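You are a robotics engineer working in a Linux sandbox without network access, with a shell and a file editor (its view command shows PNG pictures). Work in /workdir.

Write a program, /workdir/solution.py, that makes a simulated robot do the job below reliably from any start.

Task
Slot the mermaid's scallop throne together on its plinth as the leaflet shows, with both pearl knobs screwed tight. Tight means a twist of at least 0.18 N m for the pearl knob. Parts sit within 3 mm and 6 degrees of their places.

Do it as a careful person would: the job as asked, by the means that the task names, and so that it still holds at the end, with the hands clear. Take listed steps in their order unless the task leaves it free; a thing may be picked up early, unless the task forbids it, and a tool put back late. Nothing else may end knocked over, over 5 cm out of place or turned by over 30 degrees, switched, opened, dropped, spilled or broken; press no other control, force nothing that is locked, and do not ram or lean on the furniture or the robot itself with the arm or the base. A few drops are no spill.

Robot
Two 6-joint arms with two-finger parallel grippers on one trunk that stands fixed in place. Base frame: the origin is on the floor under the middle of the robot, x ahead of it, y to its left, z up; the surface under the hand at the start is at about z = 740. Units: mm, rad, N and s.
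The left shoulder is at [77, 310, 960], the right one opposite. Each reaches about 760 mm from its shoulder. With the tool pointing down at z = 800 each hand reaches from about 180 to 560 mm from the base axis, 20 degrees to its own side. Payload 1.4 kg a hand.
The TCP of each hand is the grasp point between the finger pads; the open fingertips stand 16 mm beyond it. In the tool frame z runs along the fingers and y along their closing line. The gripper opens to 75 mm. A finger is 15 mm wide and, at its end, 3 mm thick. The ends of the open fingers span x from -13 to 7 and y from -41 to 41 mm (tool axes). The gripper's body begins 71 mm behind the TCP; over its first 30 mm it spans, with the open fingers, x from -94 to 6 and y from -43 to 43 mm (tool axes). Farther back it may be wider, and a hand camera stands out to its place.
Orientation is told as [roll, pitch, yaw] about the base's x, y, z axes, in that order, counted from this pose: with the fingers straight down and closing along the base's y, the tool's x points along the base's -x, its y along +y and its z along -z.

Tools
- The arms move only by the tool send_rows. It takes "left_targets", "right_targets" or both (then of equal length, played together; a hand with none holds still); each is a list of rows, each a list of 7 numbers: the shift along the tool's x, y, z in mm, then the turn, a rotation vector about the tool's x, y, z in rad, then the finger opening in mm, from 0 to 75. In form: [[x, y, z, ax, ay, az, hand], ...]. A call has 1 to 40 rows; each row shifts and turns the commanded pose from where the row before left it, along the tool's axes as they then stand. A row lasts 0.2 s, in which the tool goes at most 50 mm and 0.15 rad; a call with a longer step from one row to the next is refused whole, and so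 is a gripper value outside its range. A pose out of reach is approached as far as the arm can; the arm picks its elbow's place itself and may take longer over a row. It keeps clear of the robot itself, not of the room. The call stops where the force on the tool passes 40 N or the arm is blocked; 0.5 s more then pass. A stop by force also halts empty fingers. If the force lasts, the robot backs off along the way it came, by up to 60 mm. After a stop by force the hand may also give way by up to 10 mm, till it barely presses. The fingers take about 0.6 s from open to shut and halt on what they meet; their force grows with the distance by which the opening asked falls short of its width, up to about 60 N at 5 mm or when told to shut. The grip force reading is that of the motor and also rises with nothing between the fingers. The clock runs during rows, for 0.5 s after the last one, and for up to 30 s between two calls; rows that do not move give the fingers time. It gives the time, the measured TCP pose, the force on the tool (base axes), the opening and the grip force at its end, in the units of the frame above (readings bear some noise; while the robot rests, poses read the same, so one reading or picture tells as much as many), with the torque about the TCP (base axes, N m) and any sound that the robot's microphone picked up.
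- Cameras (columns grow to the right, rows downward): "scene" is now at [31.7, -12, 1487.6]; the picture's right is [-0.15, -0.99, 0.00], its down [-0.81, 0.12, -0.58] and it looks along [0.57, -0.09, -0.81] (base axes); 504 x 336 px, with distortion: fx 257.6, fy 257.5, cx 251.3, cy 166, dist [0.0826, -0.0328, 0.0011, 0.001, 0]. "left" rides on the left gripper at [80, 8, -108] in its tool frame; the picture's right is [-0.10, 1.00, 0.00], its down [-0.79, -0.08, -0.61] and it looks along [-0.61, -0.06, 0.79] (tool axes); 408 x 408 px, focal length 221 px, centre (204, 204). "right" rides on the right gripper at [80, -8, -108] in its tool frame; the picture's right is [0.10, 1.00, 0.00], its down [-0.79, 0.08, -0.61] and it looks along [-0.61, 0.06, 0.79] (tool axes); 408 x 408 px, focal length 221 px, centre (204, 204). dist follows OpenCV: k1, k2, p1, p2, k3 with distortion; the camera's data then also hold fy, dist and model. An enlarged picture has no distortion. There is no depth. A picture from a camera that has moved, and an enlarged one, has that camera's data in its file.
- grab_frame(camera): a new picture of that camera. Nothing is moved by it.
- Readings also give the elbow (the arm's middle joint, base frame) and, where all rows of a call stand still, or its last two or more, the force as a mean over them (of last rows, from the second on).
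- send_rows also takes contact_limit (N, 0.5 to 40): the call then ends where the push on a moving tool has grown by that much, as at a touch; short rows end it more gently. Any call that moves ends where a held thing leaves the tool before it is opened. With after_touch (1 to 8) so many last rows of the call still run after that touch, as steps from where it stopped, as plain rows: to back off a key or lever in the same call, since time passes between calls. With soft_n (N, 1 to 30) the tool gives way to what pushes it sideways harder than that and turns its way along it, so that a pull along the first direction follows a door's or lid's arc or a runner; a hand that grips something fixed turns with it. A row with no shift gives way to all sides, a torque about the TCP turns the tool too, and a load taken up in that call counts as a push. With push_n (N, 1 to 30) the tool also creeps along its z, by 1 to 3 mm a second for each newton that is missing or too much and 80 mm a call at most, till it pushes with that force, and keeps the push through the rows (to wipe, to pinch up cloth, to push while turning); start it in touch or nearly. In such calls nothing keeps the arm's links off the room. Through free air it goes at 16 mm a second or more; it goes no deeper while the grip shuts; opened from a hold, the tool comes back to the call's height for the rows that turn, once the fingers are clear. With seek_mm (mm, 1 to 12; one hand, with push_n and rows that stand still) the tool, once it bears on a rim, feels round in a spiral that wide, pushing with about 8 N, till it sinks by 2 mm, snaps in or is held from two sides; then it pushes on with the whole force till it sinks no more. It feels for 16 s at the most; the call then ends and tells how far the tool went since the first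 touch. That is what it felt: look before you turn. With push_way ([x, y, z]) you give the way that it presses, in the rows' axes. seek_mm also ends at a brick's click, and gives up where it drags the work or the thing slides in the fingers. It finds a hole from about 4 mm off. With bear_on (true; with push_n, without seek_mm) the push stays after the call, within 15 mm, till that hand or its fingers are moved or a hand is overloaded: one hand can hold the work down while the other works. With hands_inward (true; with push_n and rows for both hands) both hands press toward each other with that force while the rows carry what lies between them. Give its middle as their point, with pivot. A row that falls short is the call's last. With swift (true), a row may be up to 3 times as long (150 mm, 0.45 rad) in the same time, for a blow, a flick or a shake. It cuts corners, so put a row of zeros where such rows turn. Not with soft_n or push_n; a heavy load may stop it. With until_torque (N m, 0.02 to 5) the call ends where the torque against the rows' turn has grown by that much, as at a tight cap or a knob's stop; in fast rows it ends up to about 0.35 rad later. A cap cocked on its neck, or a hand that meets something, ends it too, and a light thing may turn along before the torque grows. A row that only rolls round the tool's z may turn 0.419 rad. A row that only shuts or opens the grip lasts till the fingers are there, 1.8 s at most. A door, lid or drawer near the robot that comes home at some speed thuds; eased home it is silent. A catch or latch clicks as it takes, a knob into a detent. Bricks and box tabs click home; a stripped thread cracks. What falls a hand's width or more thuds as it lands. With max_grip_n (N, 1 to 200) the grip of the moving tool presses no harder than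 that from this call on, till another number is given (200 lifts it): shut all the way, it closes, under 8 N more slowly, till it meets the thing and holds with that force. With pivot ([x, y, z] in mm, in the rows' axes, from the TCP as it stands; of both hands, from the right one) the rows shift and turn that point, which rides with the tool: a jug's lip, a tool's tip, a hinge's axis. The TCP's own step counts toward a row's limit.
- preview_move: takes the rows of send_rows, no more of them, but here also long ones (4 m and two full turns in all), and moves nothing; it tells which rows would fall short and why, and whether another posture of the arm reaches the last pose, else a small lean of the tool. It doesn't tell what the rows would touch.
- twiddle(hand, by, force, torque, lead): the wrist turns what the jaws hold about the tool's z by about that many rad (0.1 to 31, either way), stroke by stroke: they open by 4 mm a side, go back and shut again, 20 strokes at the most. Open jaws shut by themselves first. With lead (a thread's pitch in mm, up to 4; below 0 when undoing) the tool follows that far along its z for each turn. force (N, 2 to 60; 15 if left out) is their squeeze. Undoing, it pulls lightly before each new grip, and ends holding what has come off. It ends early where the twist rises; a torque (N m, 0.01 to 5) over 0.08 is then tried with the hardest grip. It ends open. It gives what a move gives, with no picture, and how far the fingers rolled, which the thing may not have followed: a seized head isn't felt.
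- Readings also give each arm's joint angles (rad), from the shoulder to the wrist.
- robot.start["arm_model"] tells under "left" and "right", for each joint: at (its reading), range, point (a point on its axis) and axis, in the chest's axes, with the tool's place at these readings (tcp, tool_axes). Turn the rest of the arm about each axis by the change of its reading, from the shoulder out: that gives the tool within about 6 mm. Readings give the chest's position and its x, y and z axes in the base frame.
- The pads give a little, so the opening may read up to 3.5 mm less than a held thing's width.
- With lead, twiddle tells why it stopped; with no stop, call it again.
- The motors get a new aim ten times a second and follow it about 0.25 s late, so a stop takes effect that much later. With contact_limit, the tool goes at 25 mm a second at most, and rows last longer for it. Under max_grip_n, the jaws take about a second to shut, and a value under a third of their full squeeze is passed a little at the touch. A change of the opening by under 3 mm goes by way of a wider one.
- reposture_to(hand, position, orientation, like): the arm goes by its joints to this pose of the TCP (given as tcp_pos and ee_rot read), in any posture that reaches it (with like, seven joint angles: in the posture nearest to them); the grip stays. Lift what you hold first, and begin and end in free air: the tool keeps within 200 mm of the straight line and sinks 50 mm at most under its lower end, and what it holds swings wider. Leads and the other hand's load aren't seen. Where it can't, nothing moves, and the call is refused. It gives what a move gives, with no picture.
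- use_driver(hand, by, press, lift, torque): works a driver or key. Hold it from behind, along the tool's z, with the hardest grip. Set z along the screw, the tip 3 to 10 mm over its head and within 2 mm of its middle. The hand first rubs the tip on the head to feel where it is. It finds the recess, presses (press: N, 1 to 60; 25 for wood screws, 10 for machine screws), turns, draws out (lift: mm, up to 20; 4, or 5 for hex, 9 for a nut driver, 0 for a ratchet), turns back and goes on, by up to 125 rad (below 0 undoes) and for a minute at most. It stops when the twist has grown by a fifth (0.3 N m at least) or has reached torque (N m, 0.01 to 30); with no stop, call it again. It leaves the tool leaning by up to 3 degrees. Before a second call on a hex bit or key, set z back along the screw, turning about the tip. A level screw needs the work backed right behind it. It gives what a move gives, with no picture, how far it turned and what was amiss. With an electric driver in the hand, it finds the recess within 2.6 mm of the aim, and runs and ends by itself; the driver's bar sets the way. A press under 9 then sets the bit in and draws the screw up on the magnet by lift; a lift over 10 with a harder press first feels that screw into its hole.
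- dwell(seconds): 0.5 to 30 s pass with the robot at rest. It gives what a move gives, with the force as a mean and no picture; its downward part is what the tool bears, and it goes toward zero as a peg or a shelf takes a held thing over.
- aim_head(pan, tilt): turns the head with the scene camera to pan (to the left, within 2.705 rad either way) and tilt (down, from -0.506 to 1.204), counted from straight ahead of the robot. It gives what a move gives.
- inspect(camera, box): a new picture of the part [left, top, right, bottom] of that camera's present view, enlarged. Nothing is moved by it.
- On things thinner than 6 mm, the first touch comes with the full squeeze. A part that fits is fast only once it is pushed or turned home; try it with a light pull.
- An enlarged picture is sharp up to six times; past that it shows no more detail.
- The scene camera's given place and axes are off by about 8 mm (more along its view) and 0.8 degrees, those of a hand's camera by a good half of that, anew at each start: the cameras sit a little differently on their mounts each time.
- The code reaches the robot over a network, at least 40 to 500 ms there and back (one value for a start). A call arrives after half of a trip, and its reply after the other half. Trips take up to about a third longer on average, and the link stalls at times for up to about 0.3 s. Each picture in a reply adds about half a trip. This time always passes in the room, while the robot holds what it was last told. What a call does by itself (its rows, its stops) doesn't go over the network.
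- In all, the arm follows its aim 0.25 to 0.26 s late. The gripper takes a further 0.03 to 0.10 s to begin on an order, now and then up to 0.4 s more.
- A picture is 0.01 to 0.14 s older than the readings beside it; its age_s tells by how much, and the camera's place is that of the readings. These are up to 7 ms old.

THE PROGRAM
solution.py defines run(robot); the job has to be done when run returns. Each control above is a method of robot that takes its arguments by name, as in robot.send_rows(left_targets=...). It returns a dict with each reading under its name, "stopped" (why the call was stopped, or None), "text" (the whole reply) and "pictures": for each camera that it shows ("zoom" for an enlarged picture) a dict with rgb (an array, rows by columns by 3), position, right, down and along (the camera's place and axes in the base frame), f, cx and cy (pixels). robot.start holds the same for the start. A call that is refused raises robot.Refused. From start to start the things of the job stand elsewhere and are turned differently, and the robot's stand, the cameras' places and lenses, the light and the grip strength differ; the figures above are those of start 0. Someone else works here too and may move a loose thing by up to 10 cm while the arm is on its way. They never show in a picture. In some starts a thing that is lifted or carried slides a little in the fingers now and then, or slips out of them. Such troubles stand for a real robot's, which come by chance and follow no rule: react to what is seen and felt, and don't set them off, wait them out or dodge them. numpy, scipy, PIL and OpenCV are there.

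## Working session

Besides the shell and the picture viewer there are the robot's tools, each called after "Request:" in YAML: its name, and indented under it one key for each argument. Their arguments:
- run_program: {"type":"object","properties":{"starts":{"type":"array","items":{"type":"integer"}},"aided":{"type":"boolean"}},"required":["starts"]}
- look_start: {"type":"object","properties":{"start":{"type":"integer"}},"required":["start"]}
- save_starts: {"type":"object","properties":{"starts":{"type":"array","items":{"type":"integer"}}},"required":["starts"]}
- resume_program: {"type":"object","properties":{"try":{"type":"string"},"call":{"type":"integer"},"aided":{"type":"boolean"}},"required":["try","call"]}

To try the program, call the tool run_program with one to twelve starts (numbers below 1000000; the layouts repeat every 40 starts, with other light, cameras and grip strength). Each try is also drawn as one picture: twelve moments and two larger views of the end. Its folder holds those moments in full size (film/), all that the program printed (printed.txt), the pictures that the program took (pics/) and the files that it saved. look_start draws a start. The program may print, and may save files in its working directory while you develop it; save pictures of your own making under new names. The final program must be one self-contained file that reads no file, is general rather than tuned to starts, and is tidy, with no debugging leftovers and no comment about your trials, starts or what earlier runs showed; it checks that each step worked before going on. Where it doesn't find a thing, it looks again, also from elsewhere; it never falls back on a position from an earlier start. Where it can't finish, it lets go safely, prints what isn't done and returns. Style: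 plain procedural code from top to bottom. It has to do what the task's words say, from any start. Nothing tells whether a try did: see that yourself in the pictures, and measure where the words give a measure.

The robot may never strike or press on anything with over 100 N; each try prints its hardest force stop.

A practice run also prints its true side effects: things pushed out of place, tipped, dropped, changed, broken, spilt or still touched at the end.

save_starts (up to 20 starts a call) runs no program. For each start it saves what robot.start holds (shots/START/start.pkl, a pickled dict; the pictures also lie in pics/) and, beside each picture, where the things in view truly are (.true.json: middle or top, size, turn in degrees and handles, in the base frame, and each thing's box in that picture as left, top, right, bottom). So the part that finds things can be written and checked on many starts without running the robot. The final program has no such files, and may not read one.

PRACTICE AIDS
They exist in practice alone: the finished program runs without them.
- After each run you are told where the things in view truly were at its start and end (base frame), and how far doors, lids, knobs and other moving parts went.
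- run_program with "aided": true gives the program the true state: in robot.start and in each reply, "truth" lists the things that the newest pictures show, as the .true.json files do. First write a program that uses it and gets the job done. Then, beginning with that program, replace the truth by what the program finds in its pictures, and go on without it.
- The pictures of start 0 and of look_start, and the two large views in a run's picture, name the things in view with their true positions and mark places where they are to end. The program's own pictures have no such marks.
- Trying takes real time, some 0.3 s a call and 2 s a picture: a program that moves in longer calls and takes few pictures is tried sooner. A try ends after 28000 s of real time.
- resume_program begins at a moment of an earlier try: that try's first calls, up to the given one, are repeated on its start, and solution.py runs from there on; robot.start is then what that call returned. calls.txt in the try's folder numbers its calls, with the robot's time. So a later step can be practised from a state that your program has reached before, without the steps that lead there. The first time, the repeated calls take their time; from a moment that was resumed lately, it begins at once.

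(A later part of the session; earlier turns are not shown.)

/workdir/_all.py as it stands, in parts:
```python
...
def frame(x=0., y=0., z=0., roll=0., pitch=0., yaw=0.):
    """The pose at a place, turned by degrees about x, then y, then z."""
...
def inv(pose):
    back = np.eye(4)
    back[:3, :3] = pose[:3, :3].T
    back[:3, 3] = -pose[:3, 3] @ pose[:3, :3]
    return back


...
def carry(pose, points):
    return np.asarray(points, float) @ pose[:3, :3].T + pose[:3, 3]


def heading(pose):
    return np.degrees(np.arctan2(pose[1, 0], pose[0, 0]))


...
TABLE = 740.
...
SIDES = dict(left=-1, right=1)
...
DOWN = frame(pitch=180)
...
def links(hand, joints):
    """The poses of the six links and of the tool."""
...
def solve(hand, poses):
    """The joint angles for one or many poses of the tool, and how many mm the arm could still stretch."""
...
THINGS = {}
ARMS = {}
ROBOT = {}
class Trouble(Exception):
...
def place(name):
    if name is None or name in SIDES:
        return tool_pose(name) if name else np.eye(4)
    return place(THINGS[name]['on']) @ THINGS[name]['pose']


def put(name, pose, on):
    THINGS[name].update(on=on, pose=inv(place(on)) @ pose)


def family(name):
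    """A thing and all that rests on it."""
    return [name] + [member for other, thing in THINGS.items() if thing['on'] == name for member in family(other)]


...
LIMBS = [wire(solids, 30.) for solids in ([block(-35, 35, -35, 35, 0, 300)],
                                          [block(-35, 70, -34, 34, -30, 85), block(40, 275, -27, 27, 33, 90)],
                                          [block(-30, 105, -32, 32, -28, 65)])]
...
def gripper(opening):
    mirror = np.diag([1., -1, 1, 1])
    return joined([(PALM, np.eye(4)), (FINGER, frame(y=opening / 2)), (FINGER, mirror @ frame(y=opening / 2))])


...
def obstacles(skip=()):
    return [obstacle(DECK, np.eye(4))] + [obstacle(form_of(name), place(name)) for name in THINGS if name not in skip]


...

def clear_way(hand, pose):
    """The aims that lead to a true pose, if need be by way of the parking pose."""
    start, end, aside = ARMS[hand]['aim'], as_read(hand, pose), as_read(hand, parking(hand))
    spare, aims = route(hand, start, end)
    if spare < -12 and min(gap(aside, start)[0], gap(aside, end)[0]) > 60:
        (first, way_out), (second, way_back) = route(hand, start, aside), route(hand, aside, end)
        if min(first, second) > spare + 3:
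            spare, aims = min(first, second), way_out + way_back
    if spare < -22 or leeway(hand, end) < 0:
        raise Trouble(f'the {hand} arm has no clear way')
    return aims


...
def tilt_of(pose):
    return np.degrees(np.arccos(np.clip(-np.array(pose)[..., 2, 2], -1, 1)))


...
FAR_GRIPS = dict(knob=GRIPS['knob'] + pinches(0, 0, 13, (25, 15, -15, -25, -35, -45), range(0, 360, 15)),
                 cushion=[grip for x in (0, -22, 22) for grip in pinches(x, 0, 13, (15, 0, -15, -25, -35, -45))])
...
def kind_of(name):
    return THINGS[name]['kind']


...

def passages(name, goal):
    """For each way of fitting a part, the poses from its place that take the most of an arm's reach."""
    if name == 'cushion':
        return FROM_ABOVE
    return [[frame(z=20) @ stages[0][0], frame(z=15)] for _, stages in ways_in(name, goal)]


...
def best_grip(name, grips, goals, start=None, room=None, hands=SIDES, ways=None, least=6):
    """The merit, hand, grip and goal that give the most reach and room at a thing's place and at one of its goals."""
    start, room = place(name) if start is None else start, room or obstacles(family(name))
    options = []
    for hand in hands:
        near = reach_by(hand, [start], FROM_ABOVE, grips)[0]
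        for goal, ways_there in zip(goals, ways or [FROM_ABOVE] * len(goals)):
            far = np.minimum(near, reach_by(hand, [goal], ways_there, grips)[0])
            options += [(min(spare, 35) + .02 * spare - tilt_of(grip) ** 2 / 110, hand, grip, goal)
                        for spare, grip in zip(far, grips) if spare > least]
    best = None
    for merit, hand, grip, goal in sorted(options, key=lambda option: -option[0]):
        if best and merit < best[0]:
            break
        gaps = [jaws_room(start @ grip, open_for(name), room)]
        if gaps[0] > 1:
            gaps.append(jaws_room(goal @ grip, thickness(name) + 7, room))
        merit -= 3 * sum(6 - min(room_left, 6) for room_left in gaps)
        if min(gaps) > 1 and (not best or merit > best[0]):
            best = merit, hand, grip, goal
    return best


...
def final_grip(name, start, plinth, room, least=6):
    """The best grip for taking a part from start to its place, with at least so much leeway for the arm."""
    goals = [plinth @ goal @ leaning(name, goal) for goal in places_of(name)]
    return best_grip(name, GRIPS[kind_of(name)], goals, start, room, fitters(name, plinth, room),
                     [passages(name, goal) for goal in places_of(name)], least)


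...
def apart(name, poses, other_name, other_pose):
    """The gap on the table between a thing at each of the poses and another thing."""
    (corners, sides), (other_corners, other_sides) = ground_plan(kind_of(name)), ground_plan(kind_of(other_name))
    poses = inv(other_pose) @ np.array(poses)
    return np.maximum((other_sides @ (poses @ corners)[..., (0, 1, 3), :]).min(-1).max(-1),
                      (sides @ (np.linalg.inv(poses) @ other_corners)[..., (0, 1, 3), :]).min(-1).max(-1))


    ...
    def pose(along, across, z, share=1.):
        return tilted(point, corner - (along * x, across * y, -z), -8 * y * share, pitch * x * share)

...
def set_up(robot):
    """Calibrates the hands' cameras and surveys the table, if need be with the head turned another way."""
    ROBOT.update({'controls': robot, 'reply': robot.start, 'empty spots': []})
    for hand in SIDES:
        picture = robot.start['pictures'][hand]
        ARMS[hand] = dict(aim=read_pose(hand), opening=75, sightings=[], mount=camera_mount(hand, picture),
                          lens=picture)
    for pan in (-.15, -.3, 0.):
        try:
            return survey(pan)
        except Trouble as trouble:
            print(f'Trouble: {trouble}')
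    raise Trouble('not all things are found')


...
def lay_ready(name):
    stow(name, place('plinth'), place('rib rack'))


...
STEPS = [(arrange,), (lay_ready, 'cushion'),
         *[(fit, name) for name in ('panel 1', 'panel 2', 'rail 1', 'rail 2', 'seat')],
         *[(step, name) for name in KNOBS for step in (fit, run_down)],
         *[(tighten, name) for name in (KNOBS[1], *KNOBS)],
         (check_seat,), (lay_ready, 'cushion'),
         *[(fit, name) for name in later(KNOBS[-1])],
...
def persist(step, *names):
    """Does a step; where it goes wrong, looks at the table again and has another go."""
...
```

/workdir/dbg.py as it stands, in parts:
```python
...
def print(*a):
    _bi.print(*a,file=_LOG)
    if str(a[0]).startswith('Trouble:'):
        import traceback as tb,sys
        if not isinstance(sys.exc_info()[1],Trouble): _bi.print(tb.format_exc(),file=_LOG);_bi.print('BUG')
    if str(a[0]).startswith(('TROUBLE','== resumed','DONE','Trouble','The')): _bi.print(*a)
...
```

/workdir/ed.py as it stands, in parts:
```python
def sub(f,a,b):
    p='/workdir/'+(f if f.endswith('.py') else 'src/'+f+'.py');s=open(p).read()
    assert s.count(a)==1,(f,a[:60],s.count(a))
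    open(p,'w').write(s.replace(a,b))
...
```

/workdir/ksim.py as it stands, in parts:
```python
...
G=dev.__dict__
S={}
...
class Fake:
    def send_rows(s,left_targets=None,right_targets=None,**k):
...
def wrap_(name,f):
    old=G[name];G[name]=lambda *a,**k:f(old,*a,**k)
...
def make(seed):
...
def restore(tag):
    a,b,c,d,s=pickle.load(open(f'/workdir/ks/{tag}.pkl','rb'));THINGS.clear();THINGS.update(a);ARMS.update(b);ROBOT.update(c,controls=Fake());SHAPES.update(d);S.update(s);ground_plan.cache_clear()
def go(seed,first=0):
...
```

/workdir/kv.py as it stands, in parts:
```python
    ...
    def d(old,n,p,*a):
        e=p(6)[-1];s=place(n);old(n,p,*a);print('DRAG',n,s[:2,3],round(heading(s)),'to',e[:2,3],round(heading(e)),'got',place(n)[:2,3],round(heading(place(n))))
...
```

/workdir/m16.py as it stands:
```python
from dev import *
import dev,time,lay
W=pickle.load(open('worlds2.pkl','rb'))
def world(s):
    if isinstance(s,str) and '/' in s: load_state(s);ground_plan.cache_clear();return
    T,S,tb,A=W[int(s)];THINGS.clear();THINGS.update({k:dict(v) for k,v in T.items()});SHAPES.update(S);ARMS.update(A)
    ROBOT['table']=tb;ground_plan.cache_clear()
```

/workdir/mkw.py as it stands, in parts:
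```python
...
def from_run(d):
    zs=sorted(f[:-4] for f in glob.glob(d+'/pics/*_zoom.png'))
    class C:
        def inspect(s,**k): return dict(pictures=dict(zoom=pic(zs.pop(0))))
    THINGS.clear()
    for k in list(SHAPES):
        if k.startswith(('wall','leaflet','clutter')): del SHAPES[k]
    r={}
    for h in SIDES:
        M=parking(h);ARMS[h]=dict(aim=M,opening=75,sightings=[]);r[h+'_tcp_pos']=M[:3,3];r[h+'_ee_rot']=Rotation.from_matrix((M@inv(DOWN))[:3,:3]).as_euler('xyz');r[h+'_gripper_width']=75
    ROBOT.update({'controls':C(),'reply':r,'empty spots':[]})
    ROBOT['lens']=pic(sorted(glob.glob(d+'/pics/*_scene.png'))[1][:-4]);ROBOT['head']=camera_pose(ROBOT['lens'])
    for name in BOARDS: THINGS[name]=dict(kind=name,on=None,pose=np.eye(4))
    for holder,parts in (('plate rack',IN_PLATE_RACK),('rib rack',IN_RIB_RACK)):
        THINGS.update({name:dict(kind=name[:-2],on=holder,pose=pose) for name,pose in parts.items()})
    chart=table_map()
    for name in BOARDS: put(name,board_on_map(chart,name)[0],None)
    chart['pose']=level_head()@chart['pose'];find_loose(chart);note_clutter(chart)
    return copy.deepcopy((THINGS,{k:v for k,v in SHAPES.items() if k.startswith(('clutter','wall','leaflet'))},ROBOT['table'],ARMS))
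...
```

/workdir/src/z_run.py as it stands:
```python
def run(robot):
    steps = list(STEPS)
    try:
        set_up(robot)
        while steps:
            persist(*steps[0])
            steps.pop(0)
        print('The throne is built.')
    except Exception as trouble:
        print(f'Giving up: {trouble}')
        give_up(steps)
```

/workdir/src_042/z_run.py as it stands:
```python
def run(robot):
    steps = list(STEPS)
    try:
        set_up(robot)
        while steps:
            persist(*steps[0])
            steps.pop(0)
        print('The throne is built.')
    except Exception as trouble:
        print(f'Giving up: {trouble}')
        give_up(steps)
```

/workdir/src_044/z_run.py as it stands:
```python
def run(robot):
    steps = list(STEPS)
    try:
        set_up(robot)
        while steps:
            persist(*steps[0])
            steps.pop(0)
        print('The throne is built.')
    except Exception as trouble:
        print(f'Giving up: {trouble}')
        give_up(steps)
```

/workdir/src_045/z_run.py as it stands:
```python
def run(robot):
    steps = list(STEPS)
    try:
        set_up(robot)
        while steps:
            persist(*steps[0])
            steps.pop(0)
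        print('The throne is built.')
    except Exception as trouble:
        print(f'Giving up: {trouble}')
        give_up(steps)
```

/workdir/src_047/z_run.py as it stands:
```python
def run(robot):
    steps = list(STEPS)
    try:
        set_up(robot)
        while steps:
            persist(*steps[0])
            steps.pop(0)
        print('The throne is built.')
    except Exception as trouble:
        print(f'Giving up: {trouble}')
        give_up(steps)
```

View /workdir/runs/047_start81/film.png

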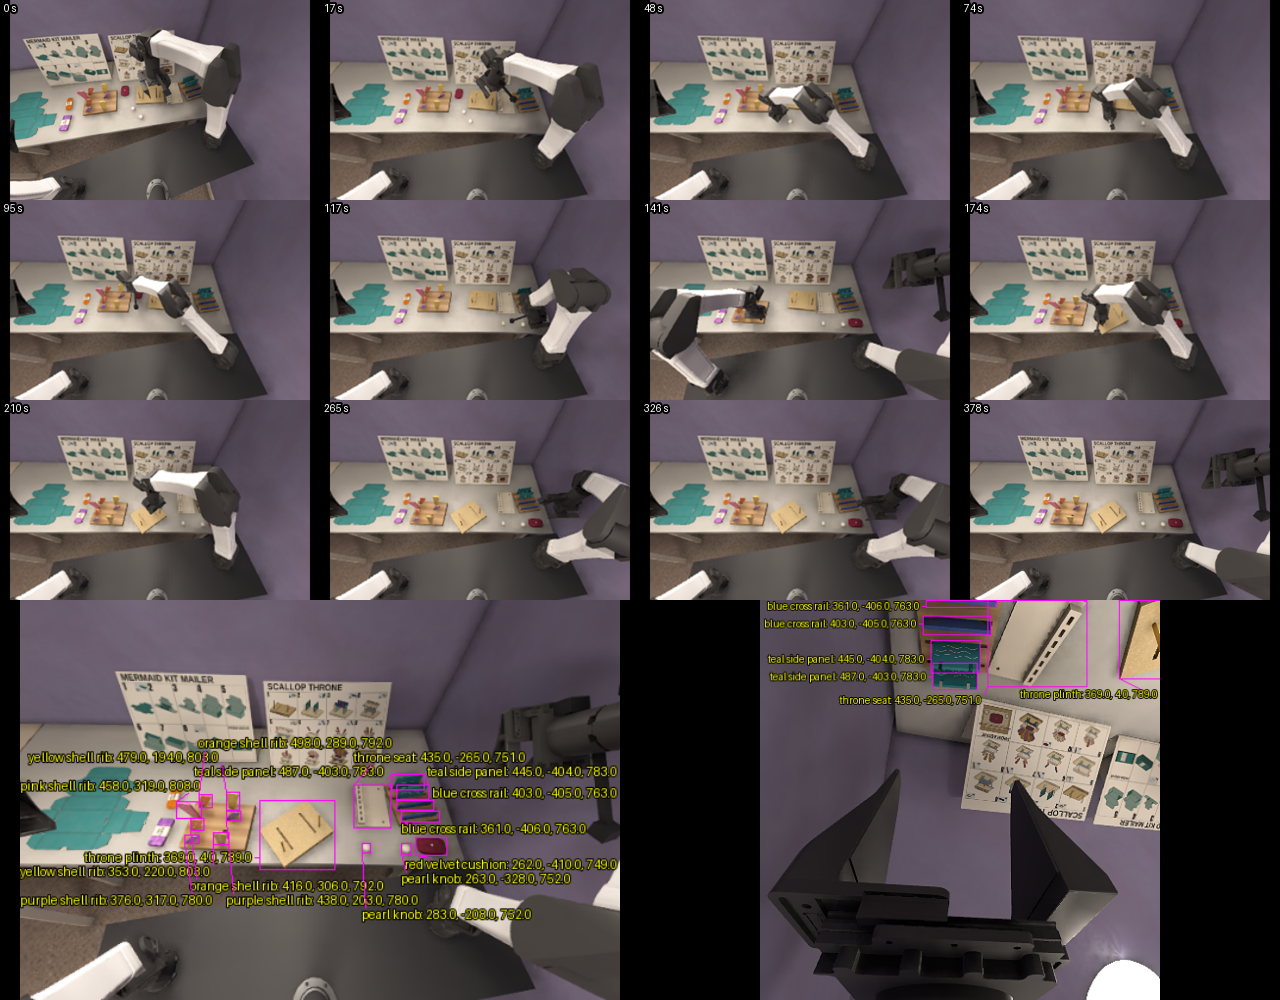

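```bash
cd /workdir; sed -n 95,135p runs/047_start81/calls.txt | tr '\n' ';'; echo; ls runs/047_start81/film; grep -h ">>" runs/0[34]*/log.txt | grep -v " None " | cut -c1-260 | sed 's/>> [0-9]* //' | sort | uniq -c | sort -rn | head -12; grep -c "stopped on its way" runs/0[34]*/printed.txt | grep -v ":0"
```

```text
95 195.3 s send_rows;96 196.2 s send_rows;97 198.8 s send_rows;98 200.1 s send_rows;99 202.4 s send_rows;100 203.3 s send_rows;101 204.3 s send_rows;102 205.6 s send_rows;103 206.9 s send_rows;104 209.8 s send_rows;105 216.1 s send_rows;106 216.3 s inspect;107 224.0 s send_rows;108 225.2 s send_rows;109 226.1 s send_rows;110 227.2 s send_rows;111 229.6 s send_rows;112 235.2 s send_rows;113 235.4 s inspect;114 235.7 s inspect;115 236.1 s inspect;116 244.9 s send_rows;117 245.8 s send_rows;118 246.7 s send_rows;119 247.9 s send_rows;120 250.2 s send_rows;121 255.9 s send_rows;122 256.1 s inspect;123 256.4 s inspect;124 256.7 s inspect;125 264.9 s send_rows;126 265.9 s send_rows;127 266.8 s send_rows;128 267.9 s send_rows;129 270.2 s send_rows;130 275.9 s send_rows;131 276.1 s inspect;132 276.4 s inspect;133 276.7 s inspect;134 285.5 s send_rows;135 286.4 s send_rows;
00_0s.png
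01_17s.png
02_48s.png
03_74s.png
04_95s.png
05_117s.png
06_141s.png
07_174s.png
08_210s.png
09_265s.png
10_326s.png
11_378s.png
      1    send_rows stopped in row 7 (right hand): the held thing left the tool; the commanded pose is now the measured one ['stopped in row 7 (right hand): the held thing left the tool; the commanded pose is now the measured one']
      1    send_rows stopped in row 4 (left hand): the arm was blocked (hand on something outside); the commanded pose is now the measured one ['stops so far: 1', 'stopped in row 4 (left hand): the arm was blocked (hand on something outside); the commanded pose
runs/031_start2/printed.txt:3
runs/046_start38/printed.txt:1
runs/047_start81/printed.txt:8
```

```bash
cd /workdir; sed -i 's/M=parking(h);ARMS\[h\]=dict(aim=M,opening=75,sightings=\[\]);/ARMS[h]=dict(sightings=[]);M=parking(h);ARMS[h]=dict(aim=M,opening=75,sightings=[]);/' mkw.py; python3 mkw.py runs/047_start81 | cut -c1-330; cat > t54.py <<'E'
from kv import *
def wr(hand,pose):
    L=links(hand,solve(hand,pose)[0])[1:]
    return [round(12-carry(inv(place('wall'))@l,np.vstack(f['solids']))[:,0].max()) for f,l in [*zip(LIMBS,L),(gripper(75),pose)]]
make(3001);S['push']=0;d=place('seat')[:2,3]-(435,-265)
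for h in SIDES: ARMS[h]['sightings']=[];S['off'][h]*=0
S['shift']*=0
for n,(x,y,w) in {'plinth':(369,4,-61),'cushion':(262,-410,-101),'knob 1':(283,-208,0),'knob 2':(263,-328,0),'rib rack':(422,250,-102)}.items(): put(n,frame(x+d[0],y+d[1],TABLE,yaw=w),None)
def tk(old,h,n,g):
    p=place(n)@g;print('TAKE',n,h,round(float(tilt_of(g))),p[:3,2],wr(h,p),wr(h,frame(z=45)@p),'spot',THINGS[n].get('spot',np.eye(4))[:2,3]);return old(h,n,g)
wrap_('take',tk)
def cw(old,h,p):
    a=old(h,p);print('  way',len(a),np.min([wr(h,x) for x in a],0));return a
wrap_('clear_way',cw)
dev.lay_ready('cushion');print(S['notes'])
E
timeout 100 python3 t54.py 2>&1 | tail -20
```

```text
1 {'plinth': ([473.0, -100.0], -105), 'seat': ([432.0, -257.0], -9), 'plate rack': ([421.0, -397.0], -89), 'rib rack': ([510.0, 227.0], -99), 'knob 1': ([399.0, 38.0], 0), 'knob 2': ([327.0, 4.0], 0), 'cushion': ([553.0, 62.0], -11), 'wall': ([-68.0, -443.0], -99), 'leaflet 3': ([614.0, -103.0], 170)}
TAKE cushion right 0 [-0. -0. -1.] [86, 40, 25, 27] [105, 39, 25, 27] spot [ 440. -140.]
  way 24 [102  39  25  27]
  way 23 [103  41  26  28]
[]
```

View /workdir/runs/047_start81/film/09_265s.png

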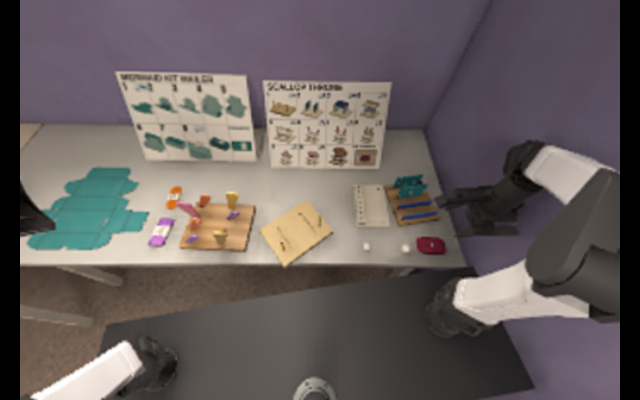

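```bash
cd /workdir; cat > solution.py <<'E'
def run(robot):
    print(robot.start['text'][:1500])
    print(list(robot.start.get('pictures', {})))
E
```

```text
(no output)
```

Request:
resume_program:
  try: "047_start81"
  call: 107

```text
start 81: the program ran to its end; ended at 224 s after 0 calls; force stops 0; side effects: none; picture: runs/048_start81/film.png
truly, at the start (base frame, mm): throne plinth middle [476.0, -107.0, 789.0], turned -104.0 degrees; teal side panel middle [445.0, -404.0, 783.0], turned -89.0 degrees; blue cross rail middle [361.0, -406.0, 763.0], turned -89.0 degrees; teal side panel middle [487.0, -403.0, 783.0], turned -89.0 degrees; blue cross rail middle [403.0, -405.0, 763.0], turned -89.0 degrees; throne seat middle [435.0, -265.0, 751.0], turned -9.0 degrees; pink shell rib middle [545.0, 290.0, 808.0], turned -99.0 degrees; yellow shell rib middle [568.0, 167.0, 803.0], turned -99.0 degrees; yellow shell rib middle [443.0, 187.0, 803.0], turned -99.0 degrees; orange shell rib middle [500.0, 275.0, 792.0], turned -99.0 degrees; orange shell rib middle [583.0, 262.0, 792.0], turned -99.0 degrees; purple shell rib middle [526.0, 173.0, 780.0], turned -99.0 degrees; purple shell rib middle [459.0, 285.0, 780.0], turned -99.0 degrees; red velvet cushion middle [556.0, 55.0, 749.0], turned -13.0 degrees; pearl knob middle [328.0, -7.0, 752.0], turned 26.0 degrees; pearl knob middle [400.0, 29.0, 752.0], turned -121.0 degrees
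truly, at the end (base frame, mm): throne plinth middle [369.0, 4.0, 789.0], turned -61.0 degrees; teal side panel middle [445.0, -404.0, 783.0], turned -89.0 degrees; blue cross rail middle [361.0, -406.0, 763.0], turned -89.0 degrees; teal side panel middle [487.0, -403.0, 783.0], turned -89.0 degrees; blue cross rail middle [403.0, -405.0, 763.0], turned -89.0 degrees; throne seat middle [435.0, -265.0, 751.0], turned -9.0 degrees; pink shell rib middle [458.0, 319.0, 808.0], turned -102.0 degrees; yellow shell rib middle [479.0, 194.0, 803.0], turned -102.0 degrees; yellow shell rib middle [353.0, 220.0, 803.0], turned -102.0 degrees; orange shell rib middle [416.0, 306.0, 792.0], turned -102.0 degrees; orange shell rib middle [498.0, 289.0, 792.0], turned -102.0 degrees; purple shell rib middle [438.0, 203.0, 780.0], turned -102.0 degrees; purple shell rib middle [376.0, 317.0, 780.0], turned -102.0 degrees; red velvet cushion middle [262.0, -410.0, 749.0], turned -101.0 degrees; pearl knob middle [263.0, -328.0, 752.0], turned -34.0 degrees; pearl knob middle [283.0, -208.0, 752.0], turned -152.0 degrees
time_s: 224.0
left_tcp_pos: [265.3, 380.6, 1129.9]
left_ee_rot: [-0.059, -0.609, 0.052]
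left_wrist_force: [-0.8, 0.4, 0.5]
left_moment: [0.03, 0.04, -0.01]
left_gripper_width: 31.8
left_gripper_force: 0.0
left_joint angles: [-0.539, -0.356, 0.0, 1.541, 1.426, 1.246, -0.415]
left_elbow: [-1.5, 262.2, 1209.1]
right_tcp_pos: [269.4, -420.6, 908.4]
right_ee_rot: [0.072, -0.056, -1.77]
right_wrist_force: [0.4, 0.3, 0.1]
right_moment: [0.0, -0.01, -0.03]
right_gripper_width: 74.6
right_gripper_force: 0.0
right_joint angles: [-0.674, -0.091, 0.0, 2.194, 0.949, 1.587, 1.094]
right_elbow: [58.0, -295.1, 1222.8]
right joints allow a turn about the tool's z of: [0.873, -3.491]
the right forearm leant on something, up to 18 N
chest position: [0.1, -0.1, 959.9]
chest axes: [[1.0, 0.0, 0.0], [0.0, 1.0, 0.0], [0.0, 0.0, 1.0]]
head pan, tilt: [-0.152, 1.002]
stops so far: 1
stopped in row 27 (right hand): the arm was blocked (forearm on something outside); the commanded pose is now the measured one
[]
```

```bash
cd /workdir; cp final_047.py solution.py
```

```text
(no output)
```

```bash
cd /workdir; grep -l "leant on" runs/*/log.txt; grep -h -o "the [a-z]* [a-z]* leant on[^']*" runs/*/log.txt | sort | uniq -c | head; cat > t55.py <<'E'
from m16 import *
def wr(hand,pose):
    L=links(hand,solve(hand,pose)[0])[1:]
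    return [round(12-carry(inv(place('wall'))@l,np.vstack(f['solids']))[:,0].max()) for f,l in [*zip(LIMBS,L),(gripper(75),pose)]]
world(1);print('blocked at',wr('right',frame(269.4,-420.6,908.4,*np.degrees([.072,-.056,-1.77]))@DOWN),'cushion from wall',apart('cushion',frame(259,-402,TABLE,yaw=-101),'wall',place('wall')),apart('cushion',frame(259,-402,TABLE),'wall',place('wall')))
for s in sorted(W):
    world(s);out=[]
    for n in ('rail 1','panel 2'):
        pl=frame(360,place('rib rack')[1,3]-230,TABLE,yaw=-75);o=final_grip(n,place(n),pl,obstacles(family('plate rack')+['plinth']))
        if o: out+=[n,min(wr('right',place(n)@o[2]))]
    print(s,*out,end=' | ')
E
timeout 60 python3 t55.py
```

```text
blocked at [115, 11, -10, -8] cushion from wall 59.5148903795121 71.92001695315665
0 rail 1 39 panel 2 13 | 1 rail 1 17 panel 2 39 | 2 rail 1 32 panel 2 8 | 3 rail 1 24 panel 2 42 | 4 rail 1 7 panel 2 31 | 5 rail 1 38 panel 2 9 | 6 rail 1 22 panel 2 17 | 7 rail 1 24 panel 2 5 | 8 rail 1 32 panel 2 41 | 9 rail 1 31 | 10 rail 1 41 panel 2 19 | 11 rail 1 29 panel 2 18 | 12 rail 1 48 panel 2 60 | 13 rail 1 16 panel 2 36 | 14 rail 1 24 panel 2 4 | 15 rail 1 31 panel 2 35 | 16 rail 1 38 panel 2 47 | 17 rail 1 38 panel 2 15 | 18 rail 1 27 panel 2 15 | 19 rail 1 24 panel 2 44 | 20 rail 1 10 panel 2 30 | 21 rail 1 27 panel 2 16 | 22 rail 1 38 panel 2 7 | 23 rail 1 8 panel 2 42 | 24 rail 1 32 panel 2 48 | 25 rail 1 16 panel 2 13 | 26 rail 1 3 panel 2 43 | 27 rail 1 39 panel 2 22 | 28 rail 1 38 panel 2 17 | 29 rail 1 10 panel 2 19 | 30 rail 1 13 panel 2 19 | 31 rail 1 13 panel 2 20 | 32 rail 1 27 panel 2 36 | 33 rail 1 17 panel 2 4 | 35 rail 1 5 panel 2 54 | 36 rail 1 11 panel 2 42 | 37 rail 1 24 panel 2 36 | 38 rail 1 6 panel 2 44 | 39 rail 1 5 panel 2 59 | 
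```

```bash
cd /workdir; cat > e5.py <<'E'
from ed import *
sub('i_plan','''def passages(name, goal):''','''def wall_room(hand, pose):
    """How far the arm's links are from the wall with the tool at a pose."""
    poses = inv(place('wall')) @ np.array(links(hand, solve(hand, pose)[0])[1:])
    return -max(carry(link, limb['solids'][-1])[:, 0].max() for limb, link in zip(LIMBS, poses))


def passages(name, goal):''')
sub('i_plan',"""        if min(gaps) > 1 and (not best""","""        wanted = (50 if kind_of(name) in FAR_GRIPS else 20) + 5 * ROBOT['attempt']
        merit -= max(0, wanted - min(wall_room(hand, pose @ grip) for pose in (start, goal))) / 2
        if min(gaps) > 1 and (not best""")
sub('l_start',"'empty spots': []})","'empty spots': [], 'attempt': 0})")
E
cat > t56.py <<'E'
from m16 import *
ROBOT['attempt']=0
for s in sorted(W):
    world(s);out=[]
    for n in ('rail 1','panel 2'):
        pl=frame(360,place('rib rack')[1,3]-230,TABLE,yaw=-75);o=final_grip(n,place(n),pl,obstacles(family('plate rack')+['plinth']))
        if o: out+=[round(o[0]),round(float(tilt_of(o[2])))]
    print(s,*out)
E
python3 t56.py > a1.txt; python3 e5.py; python3 t56.py > a2.txt; diff a1.txt a2.txt | grep "^[<>]" | tr '\n' ';'; echo; sed -i "s/^make(3001);/make(3001);ROBOT['attempt']=0;/" t54.py; timeout 60 python3 t54.py | tail -5
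cat > main9.py <<'E'


def run(robot):
    import time
    class Proxy:
        def __getattr__(s, n): return getattr(robot, n)
    proxy = Proxy()
    robot.send_rows(right_targets=[[0, 0, -15, 0, 0, 0, 75]] * 4)
    reply = robot.send_rows(right_targets=[[-15, 0, 0, 0, 0, 0, 75]] * 0 + [[12, 0, 0, 0, 0, 0, 75]] * 4)
    proxy.start = dict(reply, pictures={h: robot.grab_frame(camera=h)['pictures'][h] for h in SIDES})
    set_up(proxy)
    old = take
    def logged(hand, name, g):
        print('take', name, hand, round(float(tilt_of(g))), round(wall_room(hand, place(name) @ g)));old(hand, name, g)
    globals()['take'] = logged
    act0 = act
    def acted(c, **k):
        r = act0(c, **k)
        for l in r['text'].split('\n'):
            if 'leant' in l or 'stopped' in l: print(l)
        return r
    globals()['act'] = acted
    for step in STEPS[1:5]:
        persist(*step);print('done', step[1:])
E
python3 build.py src/z_run.py; awk 'length>120' solution.py; cp solution.py final_049.py; python3 build.py main9.py; python3 - <<'E'
import subprocess
for k,s in enumerate(('3001 3030 3025 3035 3028 3036 3024 3014 3007 3002','3031 3026 3038 3032 3022 3039 3033 3009 3019 3027')):
    subprocess.Popen(f'timeout 480 python3 ksim.py {s} > k{k+1}.txt 2>&1',shell=True,start_new_session=True,stdout=subprocess.DEVNULL,stderr=subprocess.DEVNULL)
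E
```

```text
< 1 36 0 36 0;> 1 35 10 36 0;< 3 36 0 36 0;< 4 36 0 36 0;> 3 35 10 36 0;> 4 36 10 36 0;< 7 36 0 36 0;> 7 36 0 35 10;< 14 36 0 36 0;> 14 36 0 35 10;< 18 37 0 36 0;> 18 36 10 36 0;< 20 36 0 19 10;> 20 36 10 19 10;< 29 36 0 36 0;< 30 36 10 36 0;> 29 36 10 36 0;> 30 33 20 35 10;< 33 36 0 35 0;> 33 36 0 35 10;< 38 36 10 33 10;> 38 33 10 33 10;
TAKE cushion right 0 [ 0.  0. -1.] [135, 135, 135, 22] [136, 136, 135, 22] spot [ 280. -400.]
  way 22 [121  85  54  22]
  way 3 [136 136 136  23]
[]
```

Request:
resume_program:
  try: "047_start81"
  call: 107

```text
start 81: the program ran to its end; ended at 484 s after 147 calls; force stops 0; side effects: none; picture: runs/049_start81/film.png
truly, at the start (base frame, mm): throne plinth middle [476.0, -107.0, 789.0], turned -104.0 degrees; teal side panel middle [445.0, -404.0, 783.0], turned -89.0 degrees; blue cross rail middle [361.0, -406.0, 763.0], turned -89.0 degrees; teal side panel middle [487.0, -403.0, 783.0], turned -89.0 degrees; blue cross rail middle [403.0, -405.0, 763.0], turned -89.0 degrees; throne seat middle [435.0, -265.0, 751.0], turned -9.0 degrees; pink shell rib middle [545.0, 290.0, 808.0], turned -99.0 degrees; yellow shell rib middle [568.0, 167.0, 803.0], turned -99.0 degrees; yellow shell rib middle [443.0, 187.0, 803.0], turned -99.0 degrees; orange shell rib middle [500.0, 275.0, 792.0], turned -99.0 degrees; orange shell rib middle [583.0, 262.0, 792.0], turned -99.0 degrees; purple shell rib middle [526.0, 173.0, 780.0], turned -99.0 degrees; purple shell rib middle [459.0, 285.0, 780.0], turned -99.0 degrees; red velvet cushion middle [556.0, 55.0, 749.0], turned -13.0 degrees; pearl knob middle [328.0, -7.0, 752.0], turned 26.0 degrees; pearl knob middle [400.0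, 29.0, 752.0], turned -121.0 degrees
truly, at the end (base frame, mm): throne plinth middle [369.0, 4.0, 789.0], turned -61.0 degrees; teal side panel middle [347.0, 44.0, 785.0], turned -151.0 degrees; blue cross rail middle [393.0, 18.0, 805.0], turned -61.0 degrees; teal side panel middle [390.0, -35.0, 785.0], turned 29.0 degrees; blue cross rail middle [403.0, -405.0, 763.0], turned -89.0 degrees; pink shell rib middle [458.0, 319.0, 808.0], turned -102.0 degrees; yellow shell rib middle [479.0, 194.0, 803.0], turned -102.0 degrees; yellow shell rib middle [353.0, 220.0, 803.0], turned -102.0 degrees; orange shell rib middle [416.0, 306.0, 792.0], turned -102.0 degrees; orange shell rib middle [498.0, 289.0, 792.0], turned -102.0 degrees; purple shell rib middle [438.0, 203.0, 780.0], turned -102.0 degrees; purple shell rib middle [376.0, 317.0, 780.0], turned -102.0 degrees; red velvet cushion middle [282.0, -406.0, 749.0], turned -99.0 degrees; pearl knob middle [283.0, -208.0, 752.0], turned -152.0 degrees; rib rack middle [426.0, 249.0, 751.0], turned -102.0 degrees; throne leaflet middle [716.0, -147.0, 873.0], turned -99.0 degrees
take cushion right 0 121
done ('cushion',)
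take panel 1 right 0 123
done ('panel 1',)
take panel 2 right 0 45
done ('panel 2',)
take rail 1 right 0 118
done ('rail 1',)
```

```bash
cd /workdir; cp final_049.py solution.py; cat k1.txt k2.txt | grep -v "merit seat\|pushed" | cut -c1-110
```

```text
== 3001 OK plinth [366. -15.] -71 drags 3 sim 997 real 32
== 3030 OK plinth [ 319. -103.] -85 drags 5 sim 1012 real 56
== 3025 OK plinth [301.  10.] -60 drags 2 sim 976 real 47
== 3035 FAILED at 23 fit ('cushion',) plinth [350.  -3.] -68 drags 6 sim 1063 real 49
     [23] Trouble: no hand can fit the cushion 
== 3028 OK plinth [365.  -6.] -68 drags 3 sim 988 real 45
     [0] near left hand 0.5 ['yellow 1']
== 3036 OK plinth [350.   3.] -69 drags 3 sim 1021 real 46
== 3024 OK plinth [328.  -6.] -60 drags 1 sim 948 real 46
== 3014 FAILED at 23 fit ('cushion',) plinth [ 408. -113.] -88 drags 7 sim 1042 real 36
     [23] Trouble: no hand can fit the cushion 
== 3007 OK plinth [349. -12.] -71 drags 3 sim 1013 real 58
== 3002 OK plinth [ 407. -122.] -82 drags 8 sim 1124 real 41
     [0] near right hand -3.3 ['yellow 2']
     [16] merit purple 1 4 right 40
     [18] merit orange 1 -2 right 40
== 3031 OK plinth [368. -80.] -82 drags 4 sim 1052 real 45
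== 3026 OK plinth [369.  -5.] -56 drags 4 sim 1022 real 33
     [0] near right hand -29.2 ['wall']
     [0] near right hand -15.6 ['wall']
     [0] near right hand -14.1 ['wall']
     [0] near right hand -15.5 ['wall']
     [2] near right hand -11.9 ['wall']
     [7] near right hand -16.0 ['wall']
     [7] near right hand -12.3 ['wall']
     [12] near right hand -15.9 ['wall']
     [13] near right hand -14.4 ['wall']
     [14] near right hand -15.9 ['wall']
     [23] near right hand -14.4 ['wall']
     [25] near right hand -16.0 ['wall']
== 3038 OK plinth [ 331. -117.] -79 drags 4 sim 1014 real 33
== 3032 OK plinth [ 382. -122.] -82 drags 6 sim 1023 real 37
     [22] short glide left -10 pink 1
     [22] short shift left -1 pink 1
     [22] short shift left -3 pink 1
== 3022 OK plinth [375. -29.] -83 drags 3 sim 1000 real 44
== 3039 OK plinth [361.  11.] -58 drags 4 sim 1030 real 51
     [16] merit purple 1 6 left 20
== 3033 OK plinth [308.  -6.] -61 drags 3 sim 992 real 45
== 3009 OK plinth [381.   9.] -78 drags 6 sim 1036 real 46
== 3019 OK plinth [394. -27.] -79 drags 6 sim 1068 real 39
== 3027 OK plinth [302.   9.] -62 drags 3 sim 1002 real 38
```

```bash
cd /workdir; grep -A5 "== 3035\|== 3014" k1.txt | cut -c1-100; cat > t57.py <<'E'
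from kv import *
for s in (3035,3014):
    for k in (1,2,15,16,23):
        restore(f'{s}_{k}');print(s,k,place('cushion')[:2,3].round(),round(heading(place('cushion'))),round(float(apart('cushion',place('cushion'),'wall',place('wall')))))
G['wall_room']=lambda *a:999
go(3035,23);go(3014,23)
E
timeout 100 python3 t57.py 2>&1 | cut -c1-120
```

```text
== 3035 FAILED at 23 fit ('cushion',) plinth [350.  -3.] -68 drags 6 sim 1063 real 49
     [0] Trouble: (pushed cushion to [580.  30.]) 
     [6] merit seat 32 right 20
     [15] Trouble: (pushed cushion to [537. -51.]) 
     [23] Trouble: no hand can fit the cushion 
== 3028 OK plinth [365.  -6.] -68 drags 3 sim 988 real 45
--
== 3014 FAILED at 23 fit ('cushion',) plinth [ 408. -113.] -88 drags 7 sim 1042 real 36
     [6] merit seat 18 right 10
     [7] Trouble: (pushed knob 1 to [ 398. -279.]) 
     [23] Trouble: (pushed cushion to [671.  47.]) 
     [23] Trouble: no hand can fit the cushion 
== 3007 OK plinth [349. -12.] -71 drags 3 sim 1013 real 58
3035 1 [580.  30.] 23 543
3035 2 [ 500. -140.] 23 362
3035 15 [ 500. -140.] 23 362
3035 16 [537. -51.] -6 467
3035 23 [537. -51.] -6 467
3014 1 [620.   7.] -17 584
3014 2 [620.   7.] -17 584
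3014 15 [620.   7.] -17 584
3014 16 [620.   7.] -17 584
3014 23 [620.   7.] -17 584
== 3035 FAILED at 23 fit ('cushion',) plinth [350.  -3.] -68 drags 6 sim 1063 real 3
     [23] Trouble: no hand can fit the cushion 
== 3014 FAILED at 23 fit ('cushion',) plinth [ 408. -113.] -88 drags 7 sim 1042 real 2
     [23] Trouble: (pushed cushion to [671.  47.]) 
     [23] Trouble: no hand can fit the cushion 
```

```bash
cd /workdir; pkill -f ksim.py; cmp solution.py final_049.py && python3 -c "import solution; print('ok')"; grep -n "open(\|pickle\|Proxy\|globals" solution.py; tail -12 solution.py
```

```text
ok

def run(robot):
    steps = list(STEPS)
    try:
        set_up(robot)
        while steps:
            persist(*steps[0])
            steps.pop(0)
        print('The throne is built.')
    except Exception as trouble:
        print(f'Giving up: {trouble}')
        give_up(steps)
```

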